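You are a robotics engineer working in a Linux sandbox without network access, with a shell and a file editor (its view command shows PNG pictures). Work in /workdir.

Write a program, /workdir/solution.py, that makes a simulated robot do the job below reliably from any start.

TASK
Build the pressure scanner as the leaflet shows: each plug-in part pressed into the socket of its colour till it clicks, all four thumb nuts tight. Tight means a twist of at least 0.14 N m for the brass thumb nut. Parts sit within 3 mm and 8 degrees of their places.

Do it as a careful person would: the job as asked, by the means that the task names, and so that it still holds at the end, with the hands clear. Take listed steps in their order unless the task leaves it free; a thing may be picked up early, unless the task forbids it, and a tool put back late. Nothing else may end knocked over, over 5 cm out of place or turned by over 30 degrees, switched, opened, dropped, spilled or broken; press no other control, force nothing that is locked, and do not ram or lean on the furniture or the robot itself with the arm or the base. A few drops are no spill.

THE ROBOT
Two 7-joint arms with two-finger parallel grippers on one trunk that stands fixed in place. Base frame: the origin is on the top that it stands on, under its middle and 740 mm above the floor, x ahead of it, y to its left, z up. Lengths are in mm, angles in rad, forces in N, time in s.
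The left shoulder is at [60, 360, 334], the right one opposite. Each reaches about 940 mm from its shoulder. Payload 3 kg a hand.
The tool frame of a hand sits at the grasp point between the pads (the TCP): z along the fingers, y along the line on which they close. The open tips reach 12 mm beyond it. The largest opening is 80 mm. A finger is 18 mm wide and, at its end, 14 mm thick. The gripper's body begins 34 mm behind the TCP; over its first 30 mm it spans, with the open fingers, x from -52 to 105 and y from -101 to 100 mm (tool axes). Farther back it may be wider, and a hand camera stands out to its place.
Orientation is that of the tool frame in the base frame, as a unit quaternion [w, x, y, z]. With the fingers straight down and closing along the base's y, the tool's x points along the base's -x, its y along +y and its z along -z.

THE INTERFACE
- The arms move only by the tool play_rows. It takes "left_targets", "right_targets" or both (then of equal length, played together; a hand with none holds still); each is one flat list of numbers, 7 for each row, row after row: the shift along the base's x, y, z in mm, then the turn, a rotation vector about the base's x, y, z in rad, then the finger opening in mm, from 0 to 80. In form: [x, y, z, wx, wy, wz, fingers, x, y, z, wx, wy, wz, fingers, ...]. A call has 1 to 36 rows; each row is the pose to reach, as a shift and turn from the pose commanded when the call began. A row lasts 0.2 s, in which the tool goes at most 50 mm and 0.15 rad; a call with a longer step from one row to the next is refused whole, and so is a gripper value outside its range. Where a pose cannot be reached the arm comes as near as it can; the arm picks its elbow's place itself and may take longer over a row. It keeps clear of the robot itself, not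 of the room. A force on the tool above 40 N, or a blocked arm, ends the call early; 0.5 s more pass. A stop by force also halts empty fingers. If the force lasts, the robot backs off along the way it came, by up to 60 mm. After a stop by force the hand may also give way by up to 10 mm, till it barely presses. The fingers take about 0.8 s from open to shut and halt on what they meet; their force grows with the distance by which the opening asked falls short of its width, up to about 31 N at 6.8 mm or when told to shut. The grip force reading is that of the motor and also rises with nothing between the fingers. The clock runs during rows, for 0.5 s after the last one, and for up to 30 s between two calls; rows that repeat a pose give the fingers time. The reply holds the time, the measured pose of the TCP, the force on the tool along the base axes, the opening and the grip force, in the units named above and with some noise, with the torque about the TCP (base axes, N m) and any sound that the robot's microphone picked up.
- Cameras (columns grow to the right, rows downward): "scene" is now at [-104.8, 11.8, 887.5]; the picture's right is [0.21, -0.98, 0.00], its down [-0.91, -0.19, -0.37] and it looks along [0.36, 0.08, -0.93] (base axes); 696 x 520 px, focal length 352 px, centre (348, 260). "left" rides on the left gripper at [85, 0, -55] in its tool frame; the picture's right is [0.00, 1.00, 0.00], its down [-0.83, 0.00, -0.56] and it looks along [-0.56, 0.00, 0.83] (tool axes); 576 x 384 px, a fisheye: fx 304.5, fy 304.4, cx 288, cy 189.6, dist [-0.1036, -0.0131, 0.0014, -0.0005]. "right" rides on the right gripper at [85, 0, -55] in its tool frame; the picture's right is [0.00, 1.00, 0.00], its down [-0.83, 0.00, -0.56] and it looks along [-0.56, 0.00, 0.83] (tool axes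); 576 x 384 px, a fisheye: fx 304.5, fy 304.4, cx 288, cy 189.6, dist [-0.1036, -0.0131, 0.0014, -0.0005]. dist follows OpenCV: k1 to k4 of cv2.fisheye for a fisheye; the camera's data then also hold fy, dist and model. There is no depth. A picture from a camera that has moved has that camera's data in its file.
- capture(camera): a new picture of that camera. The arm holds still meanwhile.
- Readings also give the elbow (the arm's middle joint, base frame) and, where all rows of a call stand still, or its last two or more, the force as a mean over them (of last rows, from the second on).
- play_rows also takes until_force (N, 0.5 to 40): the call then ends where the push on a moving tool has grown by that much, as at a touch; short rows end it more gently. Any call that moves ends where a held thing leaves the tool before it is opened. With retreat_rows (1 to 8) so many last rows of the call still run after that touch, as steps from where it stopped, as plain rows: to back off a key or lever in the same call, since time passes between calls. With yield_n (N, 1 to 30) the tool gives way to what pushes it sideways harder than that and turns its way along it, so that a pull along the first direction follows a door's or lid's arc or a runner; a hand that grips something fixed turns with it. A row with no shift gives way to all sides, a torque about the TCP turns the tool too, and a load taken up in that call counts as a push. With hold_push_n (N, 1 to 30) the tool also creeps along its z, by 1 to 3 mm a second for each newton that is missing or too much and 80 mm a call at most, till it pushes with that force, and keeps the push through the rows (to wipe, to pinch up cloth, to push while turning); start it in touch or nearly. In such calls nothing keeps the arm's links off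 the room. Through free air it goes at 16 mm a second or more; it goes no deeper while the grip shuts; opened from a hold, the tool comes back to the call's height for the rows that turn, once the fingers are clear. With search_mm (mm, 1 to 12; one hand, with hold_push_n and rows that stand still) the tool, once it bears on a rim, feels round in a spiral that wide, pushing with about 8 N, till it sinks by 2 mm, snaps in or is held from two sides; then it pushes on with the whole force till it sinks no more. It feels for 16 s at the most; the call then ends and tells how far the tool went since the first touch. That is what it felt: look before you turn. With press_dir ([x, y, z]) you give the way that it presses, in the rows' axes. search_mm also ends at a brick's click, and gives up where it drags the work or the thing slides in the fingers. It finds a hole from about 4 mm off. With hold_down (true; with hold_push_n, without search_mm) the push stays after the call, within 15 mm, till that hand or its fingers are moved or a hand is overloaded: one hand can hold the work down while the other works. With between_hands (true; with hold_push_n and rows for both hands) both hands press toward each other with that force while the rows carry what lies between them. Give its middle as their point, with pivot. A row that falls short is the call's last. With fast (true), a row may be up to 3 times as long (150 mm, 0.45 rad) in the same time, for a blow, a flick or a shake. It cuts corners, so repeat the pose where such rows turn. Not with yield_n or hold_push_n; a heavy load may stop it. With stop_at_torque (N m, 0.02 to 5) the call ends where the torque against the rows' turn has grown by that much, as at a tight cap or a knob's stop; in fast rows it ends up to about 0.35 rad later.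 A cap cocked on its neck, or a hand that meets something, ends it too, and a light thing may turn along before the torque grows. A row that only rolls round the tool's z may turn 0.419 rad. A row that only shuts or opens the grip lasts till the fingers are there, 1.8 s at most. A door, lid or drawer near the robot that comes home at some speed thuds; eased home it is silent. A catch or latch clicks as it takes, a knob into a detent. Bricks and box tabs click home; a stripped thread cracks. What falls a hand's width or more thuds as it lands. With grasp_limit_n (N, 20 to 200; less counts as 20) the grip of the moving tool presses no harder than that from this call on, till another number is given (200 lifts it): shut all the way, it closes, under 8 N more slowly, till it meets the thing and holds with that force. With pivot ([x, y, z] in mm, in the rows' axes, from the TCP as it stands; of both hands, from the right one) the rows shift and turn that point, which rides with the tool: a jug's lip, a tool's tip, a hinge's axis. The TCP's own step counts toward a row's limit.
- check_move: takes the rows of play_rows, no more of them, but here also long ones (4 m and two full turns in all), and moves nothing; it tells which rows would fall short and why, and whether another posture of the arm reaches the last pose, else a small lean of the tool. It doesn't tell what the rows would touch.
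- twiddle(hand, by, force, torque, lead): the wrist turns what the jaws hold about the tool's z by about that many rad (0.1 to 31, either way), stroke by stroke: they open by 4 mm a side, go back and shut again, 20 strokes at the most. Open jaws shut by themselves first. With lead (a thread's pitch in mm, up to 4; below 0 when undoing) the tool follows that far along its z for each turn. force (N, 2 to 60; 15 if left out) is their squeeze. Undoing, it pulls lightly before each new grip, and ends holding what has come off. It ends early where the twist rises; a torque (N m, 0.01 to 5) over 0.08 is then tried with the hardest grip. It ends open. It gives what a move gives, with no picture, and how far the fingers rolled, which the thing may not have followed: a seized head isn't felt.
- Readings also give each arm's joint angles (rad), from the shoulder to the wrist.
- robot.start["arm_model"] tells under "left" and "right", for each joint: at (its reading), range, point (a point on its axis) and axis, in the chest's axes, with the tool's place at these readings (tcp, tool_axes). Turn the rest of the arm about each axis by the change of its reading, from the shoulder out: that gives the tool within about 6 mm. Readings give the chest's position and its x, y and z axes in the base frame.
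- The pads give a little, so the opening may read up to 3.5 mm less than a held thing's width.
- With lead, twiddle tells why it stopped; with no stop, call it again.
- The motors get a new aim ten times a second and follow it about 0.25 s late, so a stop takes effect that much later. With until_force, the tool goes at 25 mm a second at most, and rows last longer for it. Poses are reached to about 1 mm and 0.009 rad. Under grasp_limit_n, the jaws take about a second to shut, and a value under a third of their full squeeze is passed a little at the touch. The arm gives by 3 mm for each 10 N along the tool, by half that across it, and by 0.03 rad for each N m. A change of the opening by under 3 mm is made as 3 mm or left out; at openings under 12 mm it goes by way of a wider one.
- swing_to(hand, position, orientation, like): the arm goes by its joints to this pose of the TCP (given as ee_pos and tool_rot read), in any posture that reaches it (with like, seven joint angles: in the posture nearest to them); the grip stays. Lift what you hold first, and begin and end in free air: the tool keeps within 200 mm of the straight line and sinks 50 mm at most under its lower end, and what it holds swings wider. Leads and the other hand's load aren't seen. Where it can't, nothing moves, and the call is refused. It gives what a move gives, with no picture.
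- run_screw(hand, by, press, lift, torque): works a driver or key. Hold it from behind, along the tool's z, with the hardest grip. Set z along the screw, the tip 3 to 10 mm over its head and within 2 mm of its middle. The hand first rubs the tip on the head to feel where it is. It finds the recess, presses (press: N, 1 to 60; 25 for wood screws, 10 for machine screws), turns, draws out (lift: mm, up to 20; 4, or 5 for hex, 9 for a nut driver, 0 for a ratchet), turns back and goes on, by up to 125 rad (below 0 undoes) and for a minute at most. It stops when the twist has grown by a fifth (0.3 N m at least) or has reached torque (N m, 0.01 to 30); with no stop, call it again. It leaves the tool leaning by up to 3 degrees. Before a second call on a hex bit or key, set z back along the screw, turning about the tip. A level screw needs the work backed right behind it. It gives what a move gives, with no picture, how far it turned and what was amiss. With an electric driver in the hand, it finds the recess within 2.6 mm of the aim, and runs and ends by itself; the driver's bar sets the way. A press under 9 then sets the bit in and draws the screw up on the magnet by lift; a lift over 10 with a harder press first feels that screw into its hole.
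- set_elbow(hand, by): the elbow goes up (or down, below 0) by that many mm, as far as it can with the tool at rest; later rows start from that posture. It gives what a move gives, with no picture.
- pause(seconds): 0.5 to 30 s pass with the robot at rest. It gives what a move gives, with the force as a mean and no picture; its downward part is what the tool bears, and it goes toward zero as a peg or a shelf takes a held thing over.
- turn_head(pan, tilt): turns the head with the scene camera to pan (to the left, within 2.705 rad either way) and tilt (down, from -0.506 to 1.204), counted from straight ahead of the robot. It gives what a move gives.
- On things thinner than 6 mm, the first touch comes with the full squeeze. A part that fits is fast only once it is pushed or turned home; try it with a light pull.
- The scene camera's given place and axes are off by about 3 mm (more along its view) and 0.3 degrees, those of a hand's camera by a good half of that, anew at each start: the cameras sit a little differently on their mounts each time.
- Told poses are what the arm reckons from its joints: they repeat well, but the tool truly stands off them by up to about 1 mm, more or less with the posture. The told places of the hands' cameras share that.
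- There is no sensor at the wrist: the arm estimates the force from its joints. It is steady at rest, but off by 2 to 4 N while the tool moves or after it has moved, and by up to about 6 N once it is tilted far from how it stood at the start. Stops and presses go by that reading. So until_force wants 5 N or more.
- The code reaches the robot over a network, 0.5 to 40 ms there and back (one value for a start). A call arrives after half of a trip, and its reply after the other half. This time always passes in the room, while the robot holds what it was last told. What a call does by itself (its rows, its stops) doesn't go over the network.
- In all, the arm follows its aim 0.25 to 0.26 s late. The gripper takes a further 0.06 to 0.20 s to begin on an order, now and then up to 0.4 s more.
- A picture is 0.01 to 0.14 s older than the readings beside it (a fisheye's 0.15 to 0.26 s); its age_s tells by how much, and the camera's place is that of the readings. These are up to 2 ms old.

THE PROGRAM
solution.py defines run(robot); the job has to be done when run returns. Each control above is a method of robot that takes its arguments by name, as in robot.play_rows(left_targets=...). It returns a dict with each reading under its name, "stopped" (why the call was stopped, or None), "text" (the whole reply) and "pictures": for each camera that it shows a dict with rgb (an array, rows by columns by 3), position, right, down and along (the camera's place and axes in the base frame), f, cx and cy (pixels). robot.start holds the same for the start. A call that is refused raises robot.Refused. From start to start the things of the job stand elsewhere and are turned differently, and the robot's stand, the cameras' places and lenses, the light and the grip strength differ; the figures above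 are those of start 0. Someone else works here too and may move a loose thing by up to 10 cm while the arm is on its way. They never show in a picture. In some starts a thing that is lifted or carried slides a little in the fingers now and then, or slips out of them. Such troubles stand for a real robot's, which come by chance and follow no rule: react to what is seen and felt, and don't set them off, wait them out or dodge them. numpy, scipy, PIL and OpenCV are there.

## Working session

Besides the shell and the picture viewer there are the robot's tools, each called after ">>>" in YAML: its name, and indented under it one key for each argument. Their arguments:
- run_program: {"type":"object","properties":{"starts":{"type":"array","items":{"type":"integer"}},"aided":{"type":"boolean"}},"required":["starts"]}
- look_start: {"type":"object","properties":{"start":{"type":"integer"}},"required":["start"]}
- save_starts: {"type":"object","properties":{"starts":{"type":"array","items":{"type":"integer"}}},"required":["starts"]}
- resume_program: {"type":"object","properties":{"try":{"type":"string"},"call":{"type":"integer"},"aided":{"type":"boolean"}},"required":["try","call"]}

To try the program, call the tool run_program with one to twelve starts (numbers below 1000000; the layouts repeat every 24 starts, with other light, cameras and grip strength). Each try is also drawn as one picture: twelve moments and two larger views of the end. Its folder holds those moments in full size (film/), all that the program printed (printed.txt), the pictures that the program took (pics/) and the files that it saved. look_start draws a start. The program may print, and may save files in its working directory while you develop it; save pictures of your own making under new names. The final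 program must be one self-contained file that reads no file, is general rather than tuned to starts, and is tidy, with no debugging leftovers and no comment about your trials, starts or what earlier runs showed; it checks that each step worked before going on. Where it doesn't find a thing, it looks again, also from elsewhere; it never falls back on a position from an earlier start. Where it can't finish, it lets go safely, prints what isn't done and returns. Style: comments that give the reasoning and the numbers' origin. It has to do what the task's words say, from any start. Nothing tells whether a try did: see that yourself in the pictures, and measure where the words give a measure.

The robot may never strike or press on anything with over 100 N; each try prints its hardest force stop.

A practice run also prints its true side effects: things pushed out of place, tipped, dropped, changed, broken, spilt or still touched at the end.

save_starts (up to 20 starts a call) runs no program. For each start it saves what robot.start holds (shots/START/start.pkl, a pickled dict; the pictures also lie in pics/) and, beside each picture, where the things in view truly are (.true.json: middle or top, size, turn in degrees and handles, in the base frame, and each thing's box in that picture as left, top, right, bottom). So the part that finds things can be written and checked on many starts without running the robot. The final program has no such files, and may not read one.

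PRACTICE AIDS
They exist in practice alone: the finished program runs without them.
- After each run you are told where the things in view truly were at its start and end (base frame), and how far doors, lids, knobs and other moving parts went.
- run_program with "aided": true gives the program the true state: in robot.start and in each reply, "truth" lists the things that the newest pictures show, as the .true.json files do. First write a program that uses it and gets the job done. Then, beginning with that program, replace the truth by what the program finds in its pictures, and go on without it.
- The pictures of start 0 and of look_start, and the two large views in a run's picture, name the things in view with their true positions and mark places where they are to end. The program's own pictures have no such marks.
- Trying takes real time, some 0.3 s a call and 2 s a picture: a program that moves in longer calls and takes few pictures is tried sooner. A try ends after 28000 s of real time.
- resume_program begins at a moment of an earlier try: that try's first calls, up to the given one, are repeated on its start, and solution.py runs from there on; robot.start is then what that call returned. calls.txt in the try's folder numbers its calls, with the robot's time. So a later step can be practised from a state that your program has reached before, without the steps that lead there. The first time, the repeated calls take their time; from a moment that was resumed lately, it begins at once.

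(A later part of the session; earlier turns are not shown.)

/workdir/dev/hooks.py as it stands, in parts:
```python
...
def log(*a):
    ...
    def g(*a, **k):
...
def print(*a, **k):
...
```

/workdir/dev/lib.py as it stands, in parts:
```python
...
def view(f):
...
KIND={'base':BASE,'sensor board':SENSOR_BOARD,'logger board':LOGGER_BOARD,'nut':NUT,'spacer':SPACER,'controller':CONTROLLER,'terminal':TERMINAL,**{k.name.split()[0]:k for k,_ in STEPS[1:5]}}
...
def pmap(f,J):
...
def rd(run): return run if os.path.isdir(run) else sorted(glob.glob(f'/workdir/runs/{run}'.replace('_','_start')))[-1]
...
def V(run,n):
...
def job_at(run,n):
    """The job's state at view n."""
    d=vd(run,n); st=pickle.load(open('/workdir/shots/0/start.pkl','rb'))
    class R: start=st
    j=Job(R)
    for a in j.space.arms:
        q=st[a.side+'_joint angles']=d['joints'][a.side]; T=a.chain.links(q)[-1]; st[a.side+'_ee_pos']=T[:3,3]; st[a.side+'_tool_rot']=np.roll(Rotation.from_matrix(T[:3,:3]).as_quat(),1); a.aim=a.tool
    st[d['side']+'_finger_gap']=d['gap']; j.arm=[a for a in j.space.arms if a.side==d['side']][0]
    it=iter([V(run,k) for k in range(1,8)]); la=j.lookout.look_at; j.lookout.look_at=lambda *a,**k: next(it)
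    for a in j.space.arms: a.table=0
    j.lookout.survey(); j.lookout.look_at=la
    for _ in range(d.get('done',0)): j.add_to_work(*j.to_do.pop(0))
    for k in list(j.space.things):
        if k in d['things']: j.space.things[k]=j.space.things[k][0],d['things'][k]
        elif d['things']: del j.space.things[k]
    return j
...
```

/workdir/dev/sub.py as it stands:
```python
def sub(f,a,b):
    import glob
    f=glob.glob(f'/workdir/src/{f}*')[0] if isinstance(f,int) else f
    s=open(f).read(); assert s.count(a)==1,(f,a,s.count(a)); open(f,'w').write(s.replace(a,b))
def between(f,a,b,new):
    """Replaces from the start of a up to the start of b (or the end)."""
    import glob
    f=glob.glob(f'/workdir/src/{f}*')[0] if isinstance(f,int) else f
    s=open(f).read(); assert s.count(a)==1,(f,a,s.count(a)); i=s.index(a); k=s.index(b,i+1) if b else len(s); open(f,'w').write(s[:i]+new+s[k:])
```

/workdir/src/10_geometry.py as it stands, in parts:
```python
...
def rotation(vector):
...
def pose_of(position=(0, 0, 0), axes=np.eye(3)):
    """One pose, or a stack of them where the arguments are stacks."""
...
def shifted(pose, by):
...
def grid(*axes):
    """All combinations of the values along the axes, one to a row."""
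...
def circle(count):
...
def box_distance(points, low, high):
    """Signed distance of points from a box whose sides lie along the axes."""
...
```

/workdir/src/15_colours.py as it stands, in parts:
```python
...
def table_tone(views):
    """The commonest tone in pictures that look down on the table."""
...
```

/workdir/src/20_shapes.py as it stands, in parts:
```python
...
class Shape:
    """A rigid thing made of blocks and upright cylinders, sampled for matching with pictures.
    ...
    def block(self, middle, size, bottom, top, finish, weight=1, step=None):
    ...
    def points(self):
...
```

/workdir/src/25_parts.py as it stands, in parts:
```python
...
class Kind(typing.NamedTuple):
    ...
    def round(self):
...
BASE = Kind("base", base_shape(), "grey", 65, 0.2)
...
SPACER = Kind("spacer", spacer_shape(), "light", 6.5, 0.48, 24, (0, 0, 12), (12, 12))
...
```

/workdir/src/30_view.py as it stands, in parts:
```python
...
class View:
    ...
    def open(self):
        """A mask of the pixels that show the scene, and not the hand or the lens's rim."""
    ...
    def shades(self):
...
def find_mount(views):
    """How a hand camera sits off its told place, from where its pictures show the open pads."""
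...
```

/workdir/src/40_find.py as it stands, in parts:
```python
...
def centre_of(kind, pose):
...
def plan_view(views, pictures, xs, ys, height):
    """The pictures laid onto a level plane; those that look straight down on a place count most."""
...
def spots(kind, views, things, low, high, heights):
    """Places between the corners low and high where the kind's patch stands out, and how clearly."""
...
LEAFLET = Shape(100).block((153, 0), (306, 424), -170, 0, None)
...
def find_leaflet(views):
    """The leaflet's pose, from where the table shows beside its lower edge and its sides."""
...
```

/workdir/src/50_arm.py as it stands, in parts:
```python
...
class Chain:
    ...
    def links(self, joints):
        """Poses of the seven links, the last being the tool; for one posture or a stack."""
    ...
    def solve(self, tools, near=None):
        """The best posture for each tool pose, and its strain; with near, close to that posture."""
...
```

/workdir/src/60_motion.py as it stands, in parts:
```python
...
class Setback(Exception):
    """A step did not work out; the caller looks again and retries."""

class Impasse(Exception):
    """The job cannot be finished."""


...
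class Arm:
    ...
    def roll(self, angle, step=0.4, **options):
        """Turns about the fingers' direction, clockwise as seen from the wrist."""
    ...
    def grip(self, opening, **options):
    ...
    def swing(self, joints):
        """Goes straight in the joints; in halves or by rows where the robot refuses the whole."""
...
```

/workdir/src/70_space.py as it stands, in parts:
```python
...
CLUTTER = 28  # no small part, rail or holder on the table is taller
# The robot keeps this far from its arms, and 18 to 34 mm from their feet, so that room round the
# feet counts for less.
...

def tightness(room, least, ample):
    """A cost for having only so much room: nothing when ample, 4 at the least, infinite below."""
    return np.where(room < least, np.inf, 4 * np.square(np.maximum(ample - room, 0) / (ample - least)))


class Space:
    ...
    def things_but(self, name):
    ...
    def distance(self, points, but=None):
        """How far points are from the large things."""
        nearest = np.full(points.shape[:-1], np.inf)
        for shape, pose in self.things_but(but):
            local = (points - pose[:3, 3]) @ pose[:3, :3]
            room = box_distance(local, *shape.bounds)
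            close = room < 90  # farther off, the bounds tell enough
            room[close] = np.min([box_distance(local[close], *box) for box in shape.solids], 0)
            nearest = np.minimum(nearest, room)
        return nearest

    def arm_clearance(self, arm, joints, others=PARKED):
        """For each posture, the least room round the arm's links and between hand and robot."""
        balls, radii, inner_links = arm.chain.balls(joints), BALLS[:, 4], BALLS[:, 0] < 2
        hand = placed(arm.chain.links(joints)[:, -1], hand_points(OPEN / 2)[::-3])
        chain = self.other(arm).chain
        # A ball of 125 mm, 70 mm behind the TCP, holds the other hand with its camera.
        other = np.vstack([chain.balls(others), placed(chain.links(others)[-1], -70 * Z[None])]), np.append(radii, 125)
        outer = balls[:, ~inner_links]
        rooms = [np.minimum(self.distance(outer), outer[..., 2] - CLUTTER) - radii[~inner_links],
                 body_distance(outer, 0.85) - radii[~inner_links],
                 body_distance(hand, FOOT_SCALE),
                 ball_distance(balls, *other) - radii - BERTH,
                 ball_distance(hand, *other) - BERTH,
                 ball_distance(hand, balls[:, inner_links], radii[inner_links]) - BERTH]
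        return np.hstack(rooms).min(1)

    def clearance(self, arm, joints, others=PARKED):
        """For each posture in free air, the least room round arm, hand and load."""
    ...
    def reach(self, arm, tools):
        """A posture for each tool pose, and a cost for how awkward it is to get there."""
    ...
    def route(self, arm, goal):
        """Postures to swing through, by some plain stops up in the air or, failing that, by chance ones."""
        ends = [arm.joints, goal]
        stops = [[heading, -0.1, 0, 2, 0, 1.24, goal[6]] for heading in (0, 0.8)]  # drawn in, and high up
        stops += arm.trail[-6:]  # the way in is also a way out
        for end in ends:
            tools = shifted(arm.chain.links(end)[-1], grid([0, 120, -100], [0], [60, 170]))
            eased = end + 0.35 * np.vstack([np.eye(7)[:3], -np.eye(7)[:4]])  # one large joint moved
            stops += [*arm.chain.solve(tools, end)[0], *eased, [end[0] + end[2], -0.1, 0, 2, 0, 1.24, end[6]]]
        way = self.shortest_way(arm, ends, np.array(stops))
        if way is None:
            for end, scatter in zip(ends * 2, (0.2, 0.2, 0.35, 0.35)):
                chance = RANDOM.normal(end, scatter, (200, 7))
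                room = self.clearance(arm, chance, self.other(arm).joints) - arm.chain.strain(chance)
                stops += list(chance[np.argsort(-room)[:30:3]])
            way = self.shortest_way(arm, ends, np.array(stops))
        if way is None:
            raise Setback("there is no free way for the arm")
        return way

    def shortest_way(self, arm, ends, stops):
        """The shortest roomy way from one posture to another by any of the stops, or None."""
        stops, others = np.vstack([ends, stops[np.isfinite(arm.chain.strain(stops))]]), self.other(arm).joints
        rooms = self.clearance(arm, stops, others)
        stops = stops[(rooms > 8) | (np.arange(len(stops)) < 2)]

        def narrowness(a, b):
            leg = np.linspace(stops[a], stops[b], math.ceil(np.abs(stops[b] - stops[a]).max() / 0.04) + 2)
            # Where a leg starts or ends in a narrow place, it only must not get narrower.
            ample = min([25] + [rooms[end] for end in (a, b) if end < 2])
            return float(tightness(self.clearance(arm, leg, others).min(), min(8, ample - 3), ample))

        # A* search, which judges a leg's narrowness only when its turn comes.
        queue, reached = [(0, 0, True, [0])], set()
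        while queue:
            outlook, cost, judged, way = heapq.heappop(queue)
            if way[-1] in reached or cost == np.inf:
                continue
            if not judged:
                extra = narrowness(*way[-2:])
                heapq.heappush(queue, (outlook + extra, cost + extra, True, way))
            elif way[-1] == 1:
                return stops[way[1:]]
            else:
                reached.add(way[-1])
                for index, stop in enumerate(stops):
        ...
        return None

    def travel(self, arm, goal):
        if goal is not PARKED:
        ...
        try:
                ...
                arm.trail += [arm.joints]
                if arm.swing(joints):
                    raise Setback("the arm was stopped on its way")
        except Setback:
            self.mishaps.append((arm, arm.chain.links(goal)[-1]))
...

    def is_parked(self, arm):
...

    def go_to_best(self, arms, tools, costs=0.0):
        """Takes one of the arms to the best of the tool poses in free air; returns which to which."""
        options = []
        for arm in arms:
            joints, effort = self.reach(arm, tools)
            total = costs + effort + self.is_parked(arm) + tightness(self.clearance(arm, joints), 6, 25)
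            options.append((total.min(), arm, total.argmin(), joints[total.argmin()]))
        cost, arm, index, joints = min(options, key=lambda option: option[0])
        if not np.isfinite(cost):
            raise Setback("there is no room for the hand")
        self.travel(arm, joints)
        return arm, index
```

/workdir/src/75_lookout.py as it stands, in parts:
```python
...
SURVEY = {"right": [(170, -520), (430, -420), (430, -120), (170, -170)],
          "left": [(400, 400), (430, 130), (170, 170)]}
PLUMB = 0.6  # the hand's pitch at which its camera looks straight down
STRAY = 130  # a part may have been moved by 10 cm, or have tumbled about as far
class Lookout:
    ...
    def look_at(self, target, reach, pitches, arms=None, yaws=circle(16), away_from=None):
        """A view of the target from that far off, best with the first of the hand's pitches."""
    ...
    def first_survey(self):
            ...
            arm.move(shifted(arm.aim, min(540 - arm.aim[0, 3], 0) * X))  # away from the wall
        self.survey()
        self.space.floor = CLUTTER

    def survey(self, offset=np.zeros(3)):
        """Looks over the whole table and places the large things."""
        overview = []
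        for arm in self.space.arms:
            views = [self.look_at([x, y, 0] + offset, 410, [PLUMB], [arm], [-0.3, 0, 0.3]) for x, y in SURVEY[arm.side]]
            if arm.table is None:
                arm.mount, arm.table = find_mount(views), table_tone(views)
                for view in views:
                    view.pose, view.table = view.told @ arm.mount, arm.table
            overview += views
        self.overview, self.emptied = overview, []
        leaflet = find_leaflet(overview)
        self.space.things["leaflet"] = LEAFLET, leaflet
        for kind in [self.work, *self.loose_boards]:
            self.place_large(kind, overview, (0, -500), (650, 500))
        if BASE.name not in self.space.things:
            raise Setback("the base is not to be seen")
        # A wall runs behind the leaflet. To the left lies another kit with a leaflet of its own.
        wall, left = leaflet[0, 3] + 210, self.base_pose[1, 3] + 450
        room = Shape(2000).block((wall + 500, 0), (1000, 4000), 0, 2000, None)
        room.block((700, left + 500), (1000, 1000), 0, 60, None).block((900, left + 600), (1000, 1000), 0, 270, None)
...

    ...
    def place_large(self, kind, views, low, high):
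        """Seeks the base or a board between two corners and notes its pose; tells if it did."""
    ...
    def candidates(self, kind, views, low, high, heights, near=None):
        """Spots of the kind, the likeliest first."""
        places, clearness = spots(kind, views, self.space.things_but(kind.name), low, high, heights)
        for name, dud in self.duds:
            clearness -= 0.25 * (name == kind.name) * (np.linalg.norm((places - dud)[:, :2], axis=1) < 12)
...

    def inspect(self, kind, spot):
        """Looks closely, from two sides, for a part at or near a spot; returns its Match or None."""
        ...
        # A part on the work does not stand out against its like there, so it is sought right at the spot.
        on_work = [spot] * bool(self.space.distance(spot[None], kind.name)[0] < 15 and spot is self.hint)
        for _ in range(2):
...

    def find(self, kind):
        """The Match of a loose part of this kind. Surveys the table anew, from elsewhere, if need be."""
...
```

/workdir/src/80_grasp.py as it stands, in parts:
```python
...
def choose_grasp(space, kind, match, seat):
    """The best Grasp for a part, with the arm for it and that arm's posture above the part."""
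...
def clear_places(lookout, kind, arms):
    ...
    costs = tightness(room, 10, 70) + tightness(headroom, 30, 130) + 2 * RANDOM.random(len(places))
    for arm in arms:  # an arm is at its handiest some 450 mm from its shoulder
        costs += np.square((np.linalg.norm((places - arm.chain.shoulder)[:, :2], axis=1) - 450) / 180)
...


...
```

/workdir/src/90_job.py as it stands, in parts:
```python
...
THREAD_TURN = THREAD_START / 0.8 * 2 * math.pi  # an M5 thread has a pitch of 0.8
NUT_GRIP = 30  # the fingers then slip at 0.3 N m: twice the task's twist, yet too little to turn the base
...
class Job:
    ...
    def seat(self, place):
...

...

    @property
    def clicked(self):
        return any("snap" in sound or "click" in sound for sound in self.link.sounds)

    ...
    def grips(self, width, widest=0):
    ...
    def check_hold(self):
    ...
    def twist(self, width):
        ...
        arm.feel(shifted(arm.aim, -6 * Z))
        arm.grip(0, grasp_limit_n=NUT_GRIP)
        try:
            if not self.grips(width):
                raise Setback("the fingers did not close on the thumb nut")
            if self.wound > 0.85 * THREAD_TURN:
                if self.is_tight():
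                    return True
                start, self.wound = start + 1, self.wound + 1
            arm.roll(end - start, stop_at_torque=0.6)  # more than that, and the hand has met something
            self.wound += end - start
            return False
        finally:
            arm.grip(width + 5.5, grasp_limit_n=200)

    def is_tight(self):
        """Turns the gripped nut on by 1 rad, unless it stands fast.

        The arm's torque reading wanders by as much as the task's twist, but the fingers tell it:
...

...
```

```bash
cd /workdir; cat > /tmp/e.py <<'E'
exec(open('/workdir/dev/sub.py').read())
sub(70,'''grid([0, 120, -100], [0], [60, 170]))''','''grid([0, 120, -100], [0], [45, 170]))''')
sub(70,'''        way = self.shortest_way(arm, ends, np.array(stops))
        if way is None:
            for end''','''        for between in np.linspace(*ends, 5)[1:-1] if arm.held else []:
            tool = arm.chain.links(between)[-1]
            stops += list(arm.chain.solve(shifted(tool, grid([0, -90], [0], [CARRY - tool[2, 3]])), between)[0])
        way = self.shortest_way(arm, ends, np.array(stops))
        if way is None:
            for end''')
sub(70,'''            return float(tightness(self.clearance(arm, leg, others).min(), min(8, ample - 3), ample))
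''','''            cost = float(tightness(self.clearance(arm, leg, others).min(), min(8, ample - 3), ample))
            if arm.held:
                cost += np.maximum(arm.chain.links(leg)[:, -1, 2, 3] - CARRY, 0).sum() / 1000
            return cost
''')
s=open('/workdir/src/70_space.py').read().replace("def narrowness(","def hazard(").replace("= narrowness(","= hazard(").replace("leg's narrowness","leg's hazard")
s=s.replace('''# The robot keeps this far''','''CARRY = 110  # a load passes just over the work: should it slip from higher up, it bounces far
# The robot keeps this far''')
open('/workdir/src/70_space.py','w').write(s)
E
python3 /tmp/e.py; python3 dev/t_carry.py
```

```text
97
[[ 86.47 110.   110.   114.48 403.62]
 [ 76.56  90.7   95.48 100.65 209.23]
 [  0.55   1.1    1.8    2.48   4.85]
 [  1.     2.     2.     3.     6.  ]
 [  0.06   0.13   0.3    1.2   19.35]]
```

```bash
cd /workdir; cat >> src/40_find.py <<'E'


def find_corner(views):
    """The far right corner of the table, whose edges run along the base's axes."""
    xs, ys = np.arange(300, 900, 3), np.arange(-1000, 600, 3)
    bare = plan_view(views, [view.shades["table"] for view in views], xs, ys, 0) > 0.5
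    return np.array([xs[bare.sum(1) > 30].max(), ys[bare.sum(0) > 30].min(), 0])
E
cat > /tmp/t.py <<'E'
exec(open('/workdir/dev/lib.py').read())
R={}
for d in sorted(glob.glob('runs/0[23]*_start*')):
    if os.path.exists(d+'/v009.pkl') and d[5:8] not in('032','033','036'): R[int(d.split('start')[1])]=d
def job(run):
    views=[V(run,k) for k in range(1,8)]; c=find_corner(views)
    xs, ys = c[0]+np.arange(-850, 50, 3), c[1]+np.arange(-30, 1700, 3)
    im=np.dstack([plan_view(views,[v.rgb[...,k] for v in views],xs,ys,0) for k in (2,1,0)])
    b=plan_view(views,[v.shades['table'] for v in views],xs,ys,0)
    return c,im,b
O=pmap(job,R.values()); print([(s,*o[0][:2].tolist()) for s,o in zip(R,O)])
im=np.median([o[1] for o in O],0).astype(np.uint8); im=cv2.resize(im,None,fx=2,fy=2)
for y in range(1000,1700,100): cv2.line(im,(int((y+30)/1.5),0),(int((y+30)/1.5),600),(255,0,255))
for x in range(-800,1,100): cv2.line(im,(600,int((x+850)/1.5)),(1200,int((x+850)/1.5)),(255,0,255))
cv2.imwrite('/tmp/a.png',im[::-1,::-1])
E
python3 /tmp/t.py
```

```text
[(5, 732, -676), (1, 735, -679), (2, 732, -679), (6, 735, -577), (13, 732, -481), (19, 732, -577), (0, 735, -577), (4, 735, -577), (11, 735, -580), (14, 732, -577), (18, 735, -478), (20, 735, -529), (22, 687, -529), (23, 687, -478), (7, 735, -580), (8, 732, -679), (10, 735, -778), (15, 684, -628), (3, 732, -679), (9, 735, -580), (12, 735, -529), (16, 735, -676)]
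```

View /tmp/a.png

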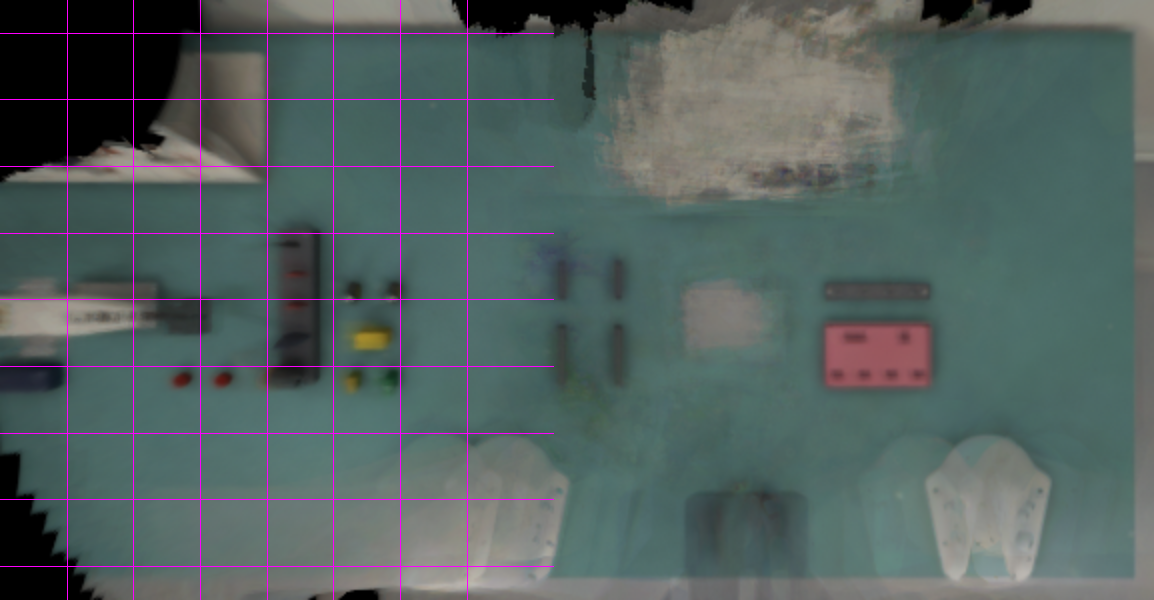

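```bash
cd /workdir; cat > /tmp/e.py <<'E'
exec(open('/workdir/dev/sub.py').read())
sub(40,'''def find_corner(views):''','''# From the table's far right corner: the wall, and to the left another kit with a leaflet of its own.
ROOM = Shape(2000).block((500, 0), (1000, 4000), 0, 2000, None).block((-417, 1585), (275, 1000), 0, 70, None)
ROOM.block((-417, 1850), (275, 1000), 0, 150, None).block((-117, 1795), (235, 1000), 0, 270, None)
TABLE_DEPTH = 820


def find_corner(views):''')
between(75,'''    def survey(self''','''    @property
    def base_pose''','''    def survey(self, offset=np.zeros(3)):
        """Looks over the whole table and places the large things."""
        overview = []
        for arm in self.space.arms:
            targets = SURVEY[arm.side] + FAR_CORNERS[arm.side] * ("room" in self.space.things)
            views = [self.look_at([x, y, 0] + offset, 410, [PLUMB], [arm], [-0.3, 0, 0.3]) for x, y in targets]
            if arm.table is None:
                arm.mount, arm.table = find_mount(views), table_tone(views)
                for view in views:
                    view.pose, view.table = view.told @ arm.mount, arm.table
            overview += views
        self.overview, self.emptied = overview, []
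        self.space.things["leaflet"] = LEAFLET, find_leaflet(overview)
        self.space.things["room"] = ROOM, pose_of(find_corner(overview))
        for kind in [self.work, *self.loose_boards]:
            self.place_large(kind, overview, (0, -500), (650, 500))
        if BASE.name not in self.space.things:
            raise Setback("the base is not to be seen")

''')
sub(75,'''PLUMB = 0.6''','''FAR_CORNERS = {"right": [(560, -430)], "left": [(550, 570)]}  # only a part that fell gets there
PLUMB = 0.6''')
sub(75,'''        for name, dud in self.duds:''','''        room = self.space.things["room"][1]
        ours = np.all([box_distance(places - room[:3, 3], *box) > 0 for box in ROOM.solids], 0)
        places, clearness = places[ours], clearness[ours]
        for name, dud in self.duds:''')
sub(75,'''    def inspect(self, kind, spot):''','''    def inspect(self, kind, spot, hinted):''')
sub(75,'''bool(self.space.distance(spot[None], kind.name)[0] < 15 and spot is self.hint)''','''bool(hinted and self.space.distance(spot[None], kind.name)[0] < 15)''')
between(75,'''    def find(self, kind):''',None,'''    def leads(self, kind, hint):
        """Where to look for a part: where it was last, then where one survey after another shows its like."""
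        if hint is not None:
            yield from (hint, hint)  # it may be moved even while it is looked at
        for effort in range(hint is not None, 4):
            if effort:
                self.survey(40 * rotation(2.1 * effort * Z)[1])
            far, right = self.space.things["room"][1][:2, 3]
            places = self.candidates(kind, self.overview, (far - TABLE_DEPTH, right), (far, 1000), [12, 20, 45][:2 + effort])
            yield from [place for place in places
                        if all(np.linalg.norm((place - gone)[:2]) > 12 for gone in self.emptied)][:3 + 2 * effort]

    def find(self, kind):
        """The Match of a loose part of this kind."""
        hint, self.hint = self.hint, None
        for place in self.leads(kind, hint):
            try:
                match = self.inspect(kind, place, place is hint)
            except Cramped:
                self.duds.append((kind.name, place))
                continue
            if match:
                self.hint = centre_of(kind, match.pose)
                return match
        raise Impasse(f"no {kind.name} is to be found")
''')
sub(60,'''class Impasse(''','''class Cramped(Setback):
    """An arm has no room to go where it was wanted, and has stayed where it was."""


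class Impasse(''')
sub(70,'Setback("there is no free way','Cramped("there is no free way')
between(70,'''    def go_to_best''',None,'''    def go_to_best(self, arms, tools, costs=0.0):
        """Takes one of the arms to the best of the tool poses in free air; returns which to which."""
        for _ in range(3):  # a pose to which there is no way counts as a mishap, so the next is another
            options = []
            for arm in arms:
                joints, effort = self.reach(arm, tools)
                total = costs + effort + self.is_parked(arm) + tightness(self.clearance(arm, joints), 6, 25)
                options.append((total.min(), arm, total.argmin(), joints[total.argmin()]))
            cost, arm, index, joints = min(options, key=lambda option: option[0])
            if not np.isfinite(cost):
                break
            with contextlib.suppress(Cramped):
                self.travel(arm, joints)
                return arm, index
        raise Cramped("there is no room for the hand")
''')
sub(80,'''    for arm in arms:  # an arm is at''','''    costs += np.linalg.norm(places - lookout.base_pose[:3, 3], axis=1) / 300
    for arm in arms:  # an arm is at''')
E
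python3 /tmp/e.py; sed -i "s/if k in d\['things'\]: j.space/if k=='room': pass\n        elif k in d['things']: j.space/" dev/lib.py; cat > /tmp/t.py <<'E'
exec(open('/workdir/dev/lib.py').read())
j=job_at('038_9',87); L=j.lookout
ns=[int(m.group(1)) for m in re.finditer(r'view (\d+) \w+ \[.* (4[01]\d\.?\d*) *\]',open(rd('038_9')+'/log.txt').read()) if int(m.group(1))>86]; print(ns[:21])
for k in range(3):
    L.overview=[V('038_9',n) for n in ns[7*k:7*k+7]]; far,right=j.space.things['room'][1][:2,3]
    p,c=spots(SPACER,L.overview,j.space.things_but('x'),(far - TABLE_DEPTH, right), (far, 1000),[12,20,45]); P=L.candidates(SPACER,L.overview,(far - TABLE_DEPTH, right), (far, 1000),[12,20,45])
    print(len(P),[(*x.round().astype(int).tolist(),round(float(c[np.abs(p-x).sum(1).argmin()]),2)) for x in P[:14]], [(i,c[np.abs(p-x).sum(1).argmin()]) for i,x in enumerate(P) if np.hypot(x[0]-608,x[1]-669)<30])
E
python3 /tmp/t.py
```

```text
[93, 94, 95, 96, 97, 98, 99, 117, 118, 119, 120, 121, 122, 123, 135, 136, 137, 138, 139, 140, 141]
71 [(604, 659, 20, 0.69), (593, 642, 45, 0.67), (734, 282, 12, 0.65), (734, 126, 12, 0.62), (411, -90, 12, 0.55), (563, -580, 20, 0.52), (303, -47, 45, 0.51), (-59, -472, 45, 0.51), (6, -580, 45, 0.49), (710, 291, 45, 0.49), (617, -580, 20, 0.49), (667, -580, 20, 0.48), (691, -580, 20, 0.48), (639, -580, 20, 0.48)] [(0, np.float64(0.6902915884267127)), (27, np.float64(0.4420355727638503)), (46, np.float64(0.36567416940285435)), (53, np.float64(0.346391524984945))]
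72 [(611, 670, 12, 0.69), (595, 644, 45, 0.68), (734, 280, 12, 0.64), (734, 126, 12, 0.62), (563, -580, 20, 0.53), (411, -88, 12, 0.53), (-59, -474, 45, 0.5), (650, -580, 20, 0.49), (630, -580, 20, 0.49), (303, -47, 45, 0.49), (734, 239, 12, 0.49), (8, -580, 45, 0.49), (734, 252, 12, 0.48), (710, 291, 45, 0.48)] [(0, np.float64(0.6865768281210787)), (1, np.float64(0.675868350949498)), (28, np.float64(0.43302788846066054)), (38, np.float64(0.3815582930670226)), (53, np.float64(0.33504409815465114))]
81 [(699, 178, 45, 0.58), (721, 165, 20, 0.58), (411, -90, 12, 0.57), (500, 813, 45, 0.57), (611, 668, 12, 0.55), (708, 254, 45, 0.55), (606, 657, 20, 0.54), (593, 622, 45, 0.53), (734, 128, 12, 0.52), (517, -580, 20, 0.51), (520, -537, 45, 0.51), (543, -580, 20, 0.5), (-85, 5, 12, 0.5), (704, 150, 45, 0.49)] [(4, np.float64(0.5489417977353876)), (6, np.float64(0.5448994438772432))]
```

```bash
cd /workdir; cat > /tmp/e.py <<'E'
exec(open('/workdir/dev/sub.py').read())
sub(75,'''FAR_CORNERS = {"right": [(560, -430)], "left": [(550, 570)]}  # only a part that fell gets there
''','')
sub(75,'''            targets = SURVEY[arm.side] + FAR_CORNERS[arm.side] * ("room" in self.space.things)
            views = [self.look_at([x, y, 0] + offset, 410, [PLUMB], [arm], [-0.3, 0, 0.3]) for x, y in targets]
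''','''            views = [self.look_at([x, y, 0] + offset, 410, [PLUMB], [arm], yaws) for x, y in SURVEY[arm.side]]
''')
sub(75,'def survey(self, offset=np.zeros(3)):','def survey(self, offset, yaws):')
sub(75,'self.survey()','self.survey(np.zeros(3), [-0.3, 0, 0.3])')
sub(75,'self.survey(40 * rotation(2.1 * effort * Z)[1])','self.survey(40 * rotation(2.1 * effort * Z)[1], circle(16))')
sub(75,'''        room = self.space.things["room"][1]
        ours = np.all([box_distance(places - room[:3, 3], *box) > 0 for box in ROOM.solids], 0)
''','''        ours = np.all([thing_distance(places, *self.space.things[name]) > 0 for name in ("leaflet", "room")], 0)
''')
sub(75,'''            far, right = self.space.things["room"][1][:2, 3]
            places = self.candidates(kind, self.overview, (far - TABLE_DEPTH, right), (far, 1000), [12, 20, 45][:2 + effort])
''','''            far, right = self.space.things["room"][1][:2, 3]
            corners = (far - TABLE_DEPTH, right + 6), (far - 6, 1000)
            places = self.candidates(kind, self.overview, *corners, [12, 20, 45][:2 + effort % 2])
''')
between(70,'''        nearest = np.full(points.shape[:-1], np.inf)''','''    def arm_clearance''','''        nearest = np.full(points.shape[:-1], np.inf)
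        for thing in self.things_but(but):
            nearest = np.minimum(nearest, thing_distance(points, *thing))
        return nearest

''')
sub(70,'''def tightness(''','''def thing_distance(points, shape, pose):
    local = (points - pose[:3, 3]) @ pose[:3, :3]
    room = box_distance(local, *shape.bounds)
    close = room < 90  # farther off, the bounds tell enough
    room[close] = np.min([box_distance(local[close], *box) for box in shape.solids], 0)
    return room


def tightness(''')
sub('/workdir/dev/lib.py','j.lookout.survey();','j.lookout.survey(0*Z,0);')
E
python3 /tmp/e.py; cat > /tmp/t.py <<'E'
__name__='x'
exec(open('/workdir/dev/t_feas.py').read())
for run,n,k,p in (('038_9',87,SPACER,[608,669,6]),('038_15',51,KIND['red'],[680,-382,9])):
    j=job_at(run,n); sp=j.space
    sp.travel=lambda arm,q: print('   go',arm.side,q,len(sp.route(arm,q)),sp.clearance(arm,q[None]))
    for a in sp.arms: a.look=lambda:None
    j.lookout.look_at(np.array(p,float),185,[PLUMB,.3,.9,0])
    for yaw in circle(6)+.2:
        R=rotation(yaw*Z)@rotation(math.pi/2*Y)
        class m: pose=pose_of(p-R@k.shape.middle,R); views=[]
        try: g,arm,q=choose_grasp(sp,k,m,j.seat(j.to_do[0][1])); print(round(yaw,1),arm.side,g.cost)
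        except Setback as e: print(e)
    sp.travel=lambda arm,q: None
    for e in (1,2,3):
        for arm in sp.arms:
            for x,y in SURVEY[arm.side]: j.lookout.look_at([x,y,0]+40*rotation(2.1*e*Z)[1],410,[PLUMB],[arm],circle(16))
E
python3 /tmp/t.py; dev/lg 038 -g '40 N' | cut -c1-150; dev/lg 038_12 690 735 | cut -c1-170
```

```text
   go left [ 0.14  0.58 -0.55  2.09 -0.69  0.44 -1.25] 1 [26.]
0.2 left 14.000000000000002
1.2 left 12.8
2.3 left 15.8
3.3 left 14.000000000000002
4.4 left 7.12
5.4 left 10.120000000000001
   go right [-0.08  0.43 -0.04  2.27  2.3   0.56  0.44] 1 [36.9]
no hand can get at the red sensor
no hand can get at the red sensor
no hand can get at the red sensor
no hand can get at the red sensor
no hand can get at the red sensor
no hand can get at the red sensor
12:c719 . play_ l [299. 53.7 74.7] F [-2.5 -0.1 3.7] gap 19.2 {'hold_push_n': 12, 'search_mm': 4} STOP the force on the tool passed its limit at 40 N 
16:c489 . play_ l [212.3 -13.9 63.3] F [-0.1 -1.8 -1.1] gap 15.9 {'stop_at_torque': 0.6} STOP the force on the tool passed its limit at 40 N (the read
16:c637 . play_ l [254.7 15.8 63.3] F [-0.2 0.5 -2.1] gap 15.8 {'stop_at_torque': 0.6} STOP the force on the tool passed its limit at 40 N (the readin
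22:c150 . play_ r [233.5 117.9 42.2] F [1.4 0.2 0.1] gap 17.2 {'until_force': 28} STOP the force on the tool passed its limit at 40 N (the readings ar
c693 hold f0.51 e0.67 c0.52 [-0.3 0.5 -0. ] 0 | slid f0.54 e0.71 c0.50 [0.5 0.2 -0.6] 0 TRUE [0.4 -1. -0.5] tilt 0
c693 work f0.46 e0.58 c0.59 [314.9 71.4 -0.1] yaw 93 tilt 0.3 ERR [0.8 -0.5 -1.1] tilt 0
c694 insert at [297.9 94. 69.3] yaw 93 tilt 180.0
c696 . play_ l [297. 93.8 70.5] F [-2.6 0.3 3.6] gap 19.2 {'until_force': 12} STOP touch
c697 . play_ l [296.8 93.7 69.4] F [-4.9 -1.6 4.3] gap 19.2 {'until_force': 28} STOP touch HEARD snap
c698 INSERTED off [-1.1 -0.3 0.1]
c701 seated f0.72 e0.73 c0.98 [0.2 -0.5 -0.1] yaw -1 tilt 0.5
c701 DONE terminal block
c701 STEP 15 controller (-16, 16, 49.3)
c705 fit controller [120, 121] q0.46 e0.74 c0.63 [410. -223.8 -0. ] yaw 25 tilt 0.0 ERR [1. 0.2 -0. ] tilt 0
c705 GRASP left cost 0.0 square True lay 0.00 open 28.0 [410. -223.9 19.5] yaw -155 tilt 180.0 room [59.3]
c708 hover f0.62 e0.82 c0.51 [-0. -0.1 0. ] ERR [0.9 0. 0. ] tilt 0
c712 grip 19.2 32.3 f0.61 e0.69 c0.74 [0.6 0. -0. ]
c715 hold f0.62 e0.66 c0.89 [0.1 -0. -0. ] -1 | slid f0.63 e0.67 c0.89 [0.2 -0. -0.1] -1 TRUE [1.3 -0.8 -0.7] tilt 0
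c715 work f0.46 e0.59 c0.57 [315.1 71.3 -0.5] yaw 93 tilt 0.2 ERR [1.2 -0.7 -1.5] tilt 0
c716 insert at [300.1 53.9 69.2] yaw 93 tilt 180.0
c718 . play_ l [300.3 53.8 76.6] F [-0.7 0.1 0.2] gap 19.2 {'until_force': 12} STOP touch
c719 . play_ l [299. 53.7 74.7] F [-2.5 -0.1 3.7] gap 19.2 {'hold_push_n': 12, 'search_mm': 4} STOP the force on the tool passed its limit at 40 N (the readings are from 
c719 !! insert Setback the controller did not go home
c720 STEP 15 controller (-16, 16, 49.3)
c722 hold f0.67 e0.71 c0.88 [-0.1 -0. -0. ] -1 | slid f0.67 e0.72 c0.88 [0.1 -0. -0.2] -1 TRUE [0.6 -1.2 -1.3] tilt 0
c722 work f0.45 e0.59 c0.55 [315.2 71.3 -0.4] yaw 93 tilt 0.1 ERR [1.3 -0.7 -1.4] tilt 0
c723 insert at [300.2 53.9 69.2] yaw 93 tilt 180.0
c725 . play_ l [299.6 53.2 72. ] F [-0.5 0.3 3.4] gap 19.2 {'until_force': 12} STOP touch
c726 . play_ l [299.6 53.3 68.6] F [-1.2 0.7 2.5] gap 19.2 {'until_force': 28} STOP touch HEARD snap
c727 INSERTED off [-0.6 -0.6 -0.6]
c730 seated f0.47 e0.61 c0.52 [-0.2 -0.7 -0.2] yaw -0 tilt 0.4
c730 DONE controller
c731 END
```

```bash
cd /workdir; dev/lg 038_16 476 497 -a | cut -c1-130;  dev/lg 038_16 630 640 -a | cut -c1-130; dev/lg 038 -g TIGHT
```

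```text
c476 . play_ l [213.4 -15.7 69.6] F [0. -0.6 -1.3] gap 23.1
c477 . play_ l [213.2 -15.9 63.4] F [0.2 -0.5 -0.2] gap 23.1 uf
c478 . play_ l [213.2 -15.4 63.4] F [0.6 -0.5 0. ] gap 16.1
c479 . play_ l [213.2 -15.5 63.4] F [0. 0.1 -0.3] gap 16.1
c480 . play_ l [213.2 -15.6 63.4] F [0.5 -0.3 -1.4] gap 16.1
c481 . play_ l [213.2 -15.7 63.4] F [0. 0.3 0.6] gap 16.1
c482 . play_ l [213.1 -15.7 63.4] F [0.6 -0.4 -0.6] gap 16.1
c483 . play_ l [213.1 -15.8 63.4] F [0.7 -1.4 -0.2] gap 16.1
c484 . play_ l [213. -15.9 63.4] F [0.4 -0.5 0. ] gap 16.1
c485 . play_ l [213. -15.9 63.3] F [0.5 0.5 -0.2] gap 16.1
c486 . play_ l [212.9 -16. 63.3] F [0. 0. -0.2] gap 16.1
c487 . play_ l [212.9 -16. 63.3] F [0.4 0. -0.3] gap 16.1
c488 . play_ l [212.8 -16.1 63.3] F [-2.2 -2.6 -0.4] gap 16.1
c489 . play_ l [212.3 -13.9 63.3] F [-0.1 -1.8 -1.1] gap 15.9 {'stop_at_torque': 0.6} STOP the force on the tool passed its limit 
c490 . play_ l [212.3 -13.9 63.2] F [0.1 -1. -0.9] gap 22.9
c491 . play_ l [212.1 -13.6 68.9] F [0. 0.3 -2.2] gap 22.9
c492 . play_ l [212.2 -14.5 68.9] F [0.5 0.1 -1. ] gap 22.9
c493 . play_ l [212.6 -13.9 63.2] F [0.5 0. 1. ] gap 22.9 uf
c494 . play_ l [212.6 -14.2 63.3] F [0.2 0.1 0.6] gap 16.8
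c495 . play_ l [212.6 -14.2 63.3] F [0.4 0.1 0.4] gap 16.8
c496 . play_ l [212.6 -14.2 63.3] F [0.7 0.3 -0.4] gap 16.8
c497 . play_ l [212.6 -14.1 63.2] F [-0.4 0.2 -0.7] gap 16.8
c630 . play_ l [255.5 15.5 63.8] F [0.3 4.9 1.2] gap 15.8
c631 . play_ l [255.4 15.5 63.8] F [1.7 2.9 2.1] gap 15.9
c632 . play_ l [255.4 15.4 63.7] F [2.7 4.4 1. ] gap 15.8
c633 . play_ l [255.4 15.4 63.7] F [2.6 4.5 1.7] gap 15.8
c634 . play_ l [255.4 15.4 63.7] F [2.4 5. 0.2] gap 15.8
c635 . play_ l [255.4 15.3 63.7] F [0.9 4.8 1.9] gap 15.8
c636 . play_ l [255.4 15.3 63.7] F [0.6 4. 2. ] gap 15.8
c637 . play_ l [254.7 15.8 63.3] F [-0.2 0.5 -2.1] gap 15.8 {'stop_at_torque': 0.6} STOP the force on the tool passed its limit at
c638 . play_ l [254.7 15.8 63.3] F [0.3 -0.3 -2. ] gap 22.8
c639 . play_ l [254.8 16.1 68.8] F [0.5 -0.2 -2.6] gap 22.8
c640 . play_ l [255.1 15.9 69.1] F [1.3 0.6 -0.5] gap 22.8
10:c460 TIGHT 33:-F27 38:TF29 [248.0, -206.0, 51.0]
10:c549 TIGHT 33:-F26 38:TF27 [314.0, -98.0, 51.0]
10:c638 TIGHT 33:-F24 38:TF28 [316.0, -98.0, 51.0]
10:c748 TIGHT 33:-F27 38:TF28 [288.0, -228.0, 51.0]
12:c400 TIGHT 33:-F32 38:TF32 [276.0, 10.0, 51.0]
12:c493 TIGHT 33:-F33 38:TF32 [276.0, 9.0, 51.0]
12:c584 TIGHT 33:-F32 38:TF32 [318.0, 135.0, 51.0]
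12:c677 TIGHT 33:-F32 38:TF32 [325.0, 11.0, 51.0]
16:c410 TIGHT 33:-F26 38:TF27 [283.0, -117.0, 51.0]
16:c517 TIGHT 33:-F28 38:-F26 43:TF27 [283.0, -117.0, 51.0]
16:c654 TIGHT 33:-F28 38:TF29 [255.0, 16.0, 51.0]
16:c747 TIGHT 33:-F28 38:TF31 [323.0, -88.0, 51.0]
```

```bash
cd /workdir; cat > /tmp/e.py <<'E'
exec(open('/workdir/dev/sub.py').read())
between(90,'''        arm.grip(0, grasp_limit_n=NUT_GRIP)''','''    def is_tight''','''        arm.grip(0, grasp_limit_n=NUT_GRIP)
        wrist = arm.joints[6]
        try:
            if not self.grips(width):
                raise Setback("the fingers did not close on the thumb nut")
            if self.wound < 0.85 * THREAD_TURN:
                arm.roll(end - start, stop_at_torque=0.6)  # more than that, and the hand has met something
            elif self.is_tight():
                return True
            else:
                arm.roll(end - start - 1, step=0.25, stop_at_torque=0.25)  # it is about to meet its seat
            return False
        finally:
            self.wound += abs(arm.joints[6] - wrist)
            arm.grip(width + 5.5, grasp_limit_n=200)

''')
sub(70,'''                if arm.swing(joints):
                    raise Setback("the arm was stopped on its way")''','''                if arm.swing(joints):
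                    arm.check_hold()
                    raise Setback("the arm was stopped on its way")''')
E
python3 /tmp/e.py; grep -n "check_hold\|\.hint" src/*
```

```text
src/70_space.py:177:                    arm.check_hold()
src/75_lookout.py:20:        self.hint = None  # where the wanted part was last seen or let go
src/75_lookout.py:137:        hint, self.hint = self.hint, None
src/75_lookout.py:145:                self.hint = centre_of(kind, match.pose)
src/90_job.py:36:            self.space.mishaps, self.lookout.hint = [], None
src/90_job.py:134:        self.check_hold()
src/90_job.py:148:    def check_hold(self):
src/90_job.py:151:            name, arm.held, self.lookout.hint = arm.held.kind.name, None, np.append(arm.tool[:2, 3], 15)
src/90_job.py:167:        self.lookout.hint = centre_of(grasp.kind, arm.tool @ grasp.hold)
src/90_job.py:182:            self.check_hold()
src/90_job.py:188:        self.check_hold()
src/90_job.py:245:        self.set_down, self.lookout.hint = True, centre_of(kind, arm.tool @ arm.held.hold)
src/90_job.py:262:        self.check_hold()
```

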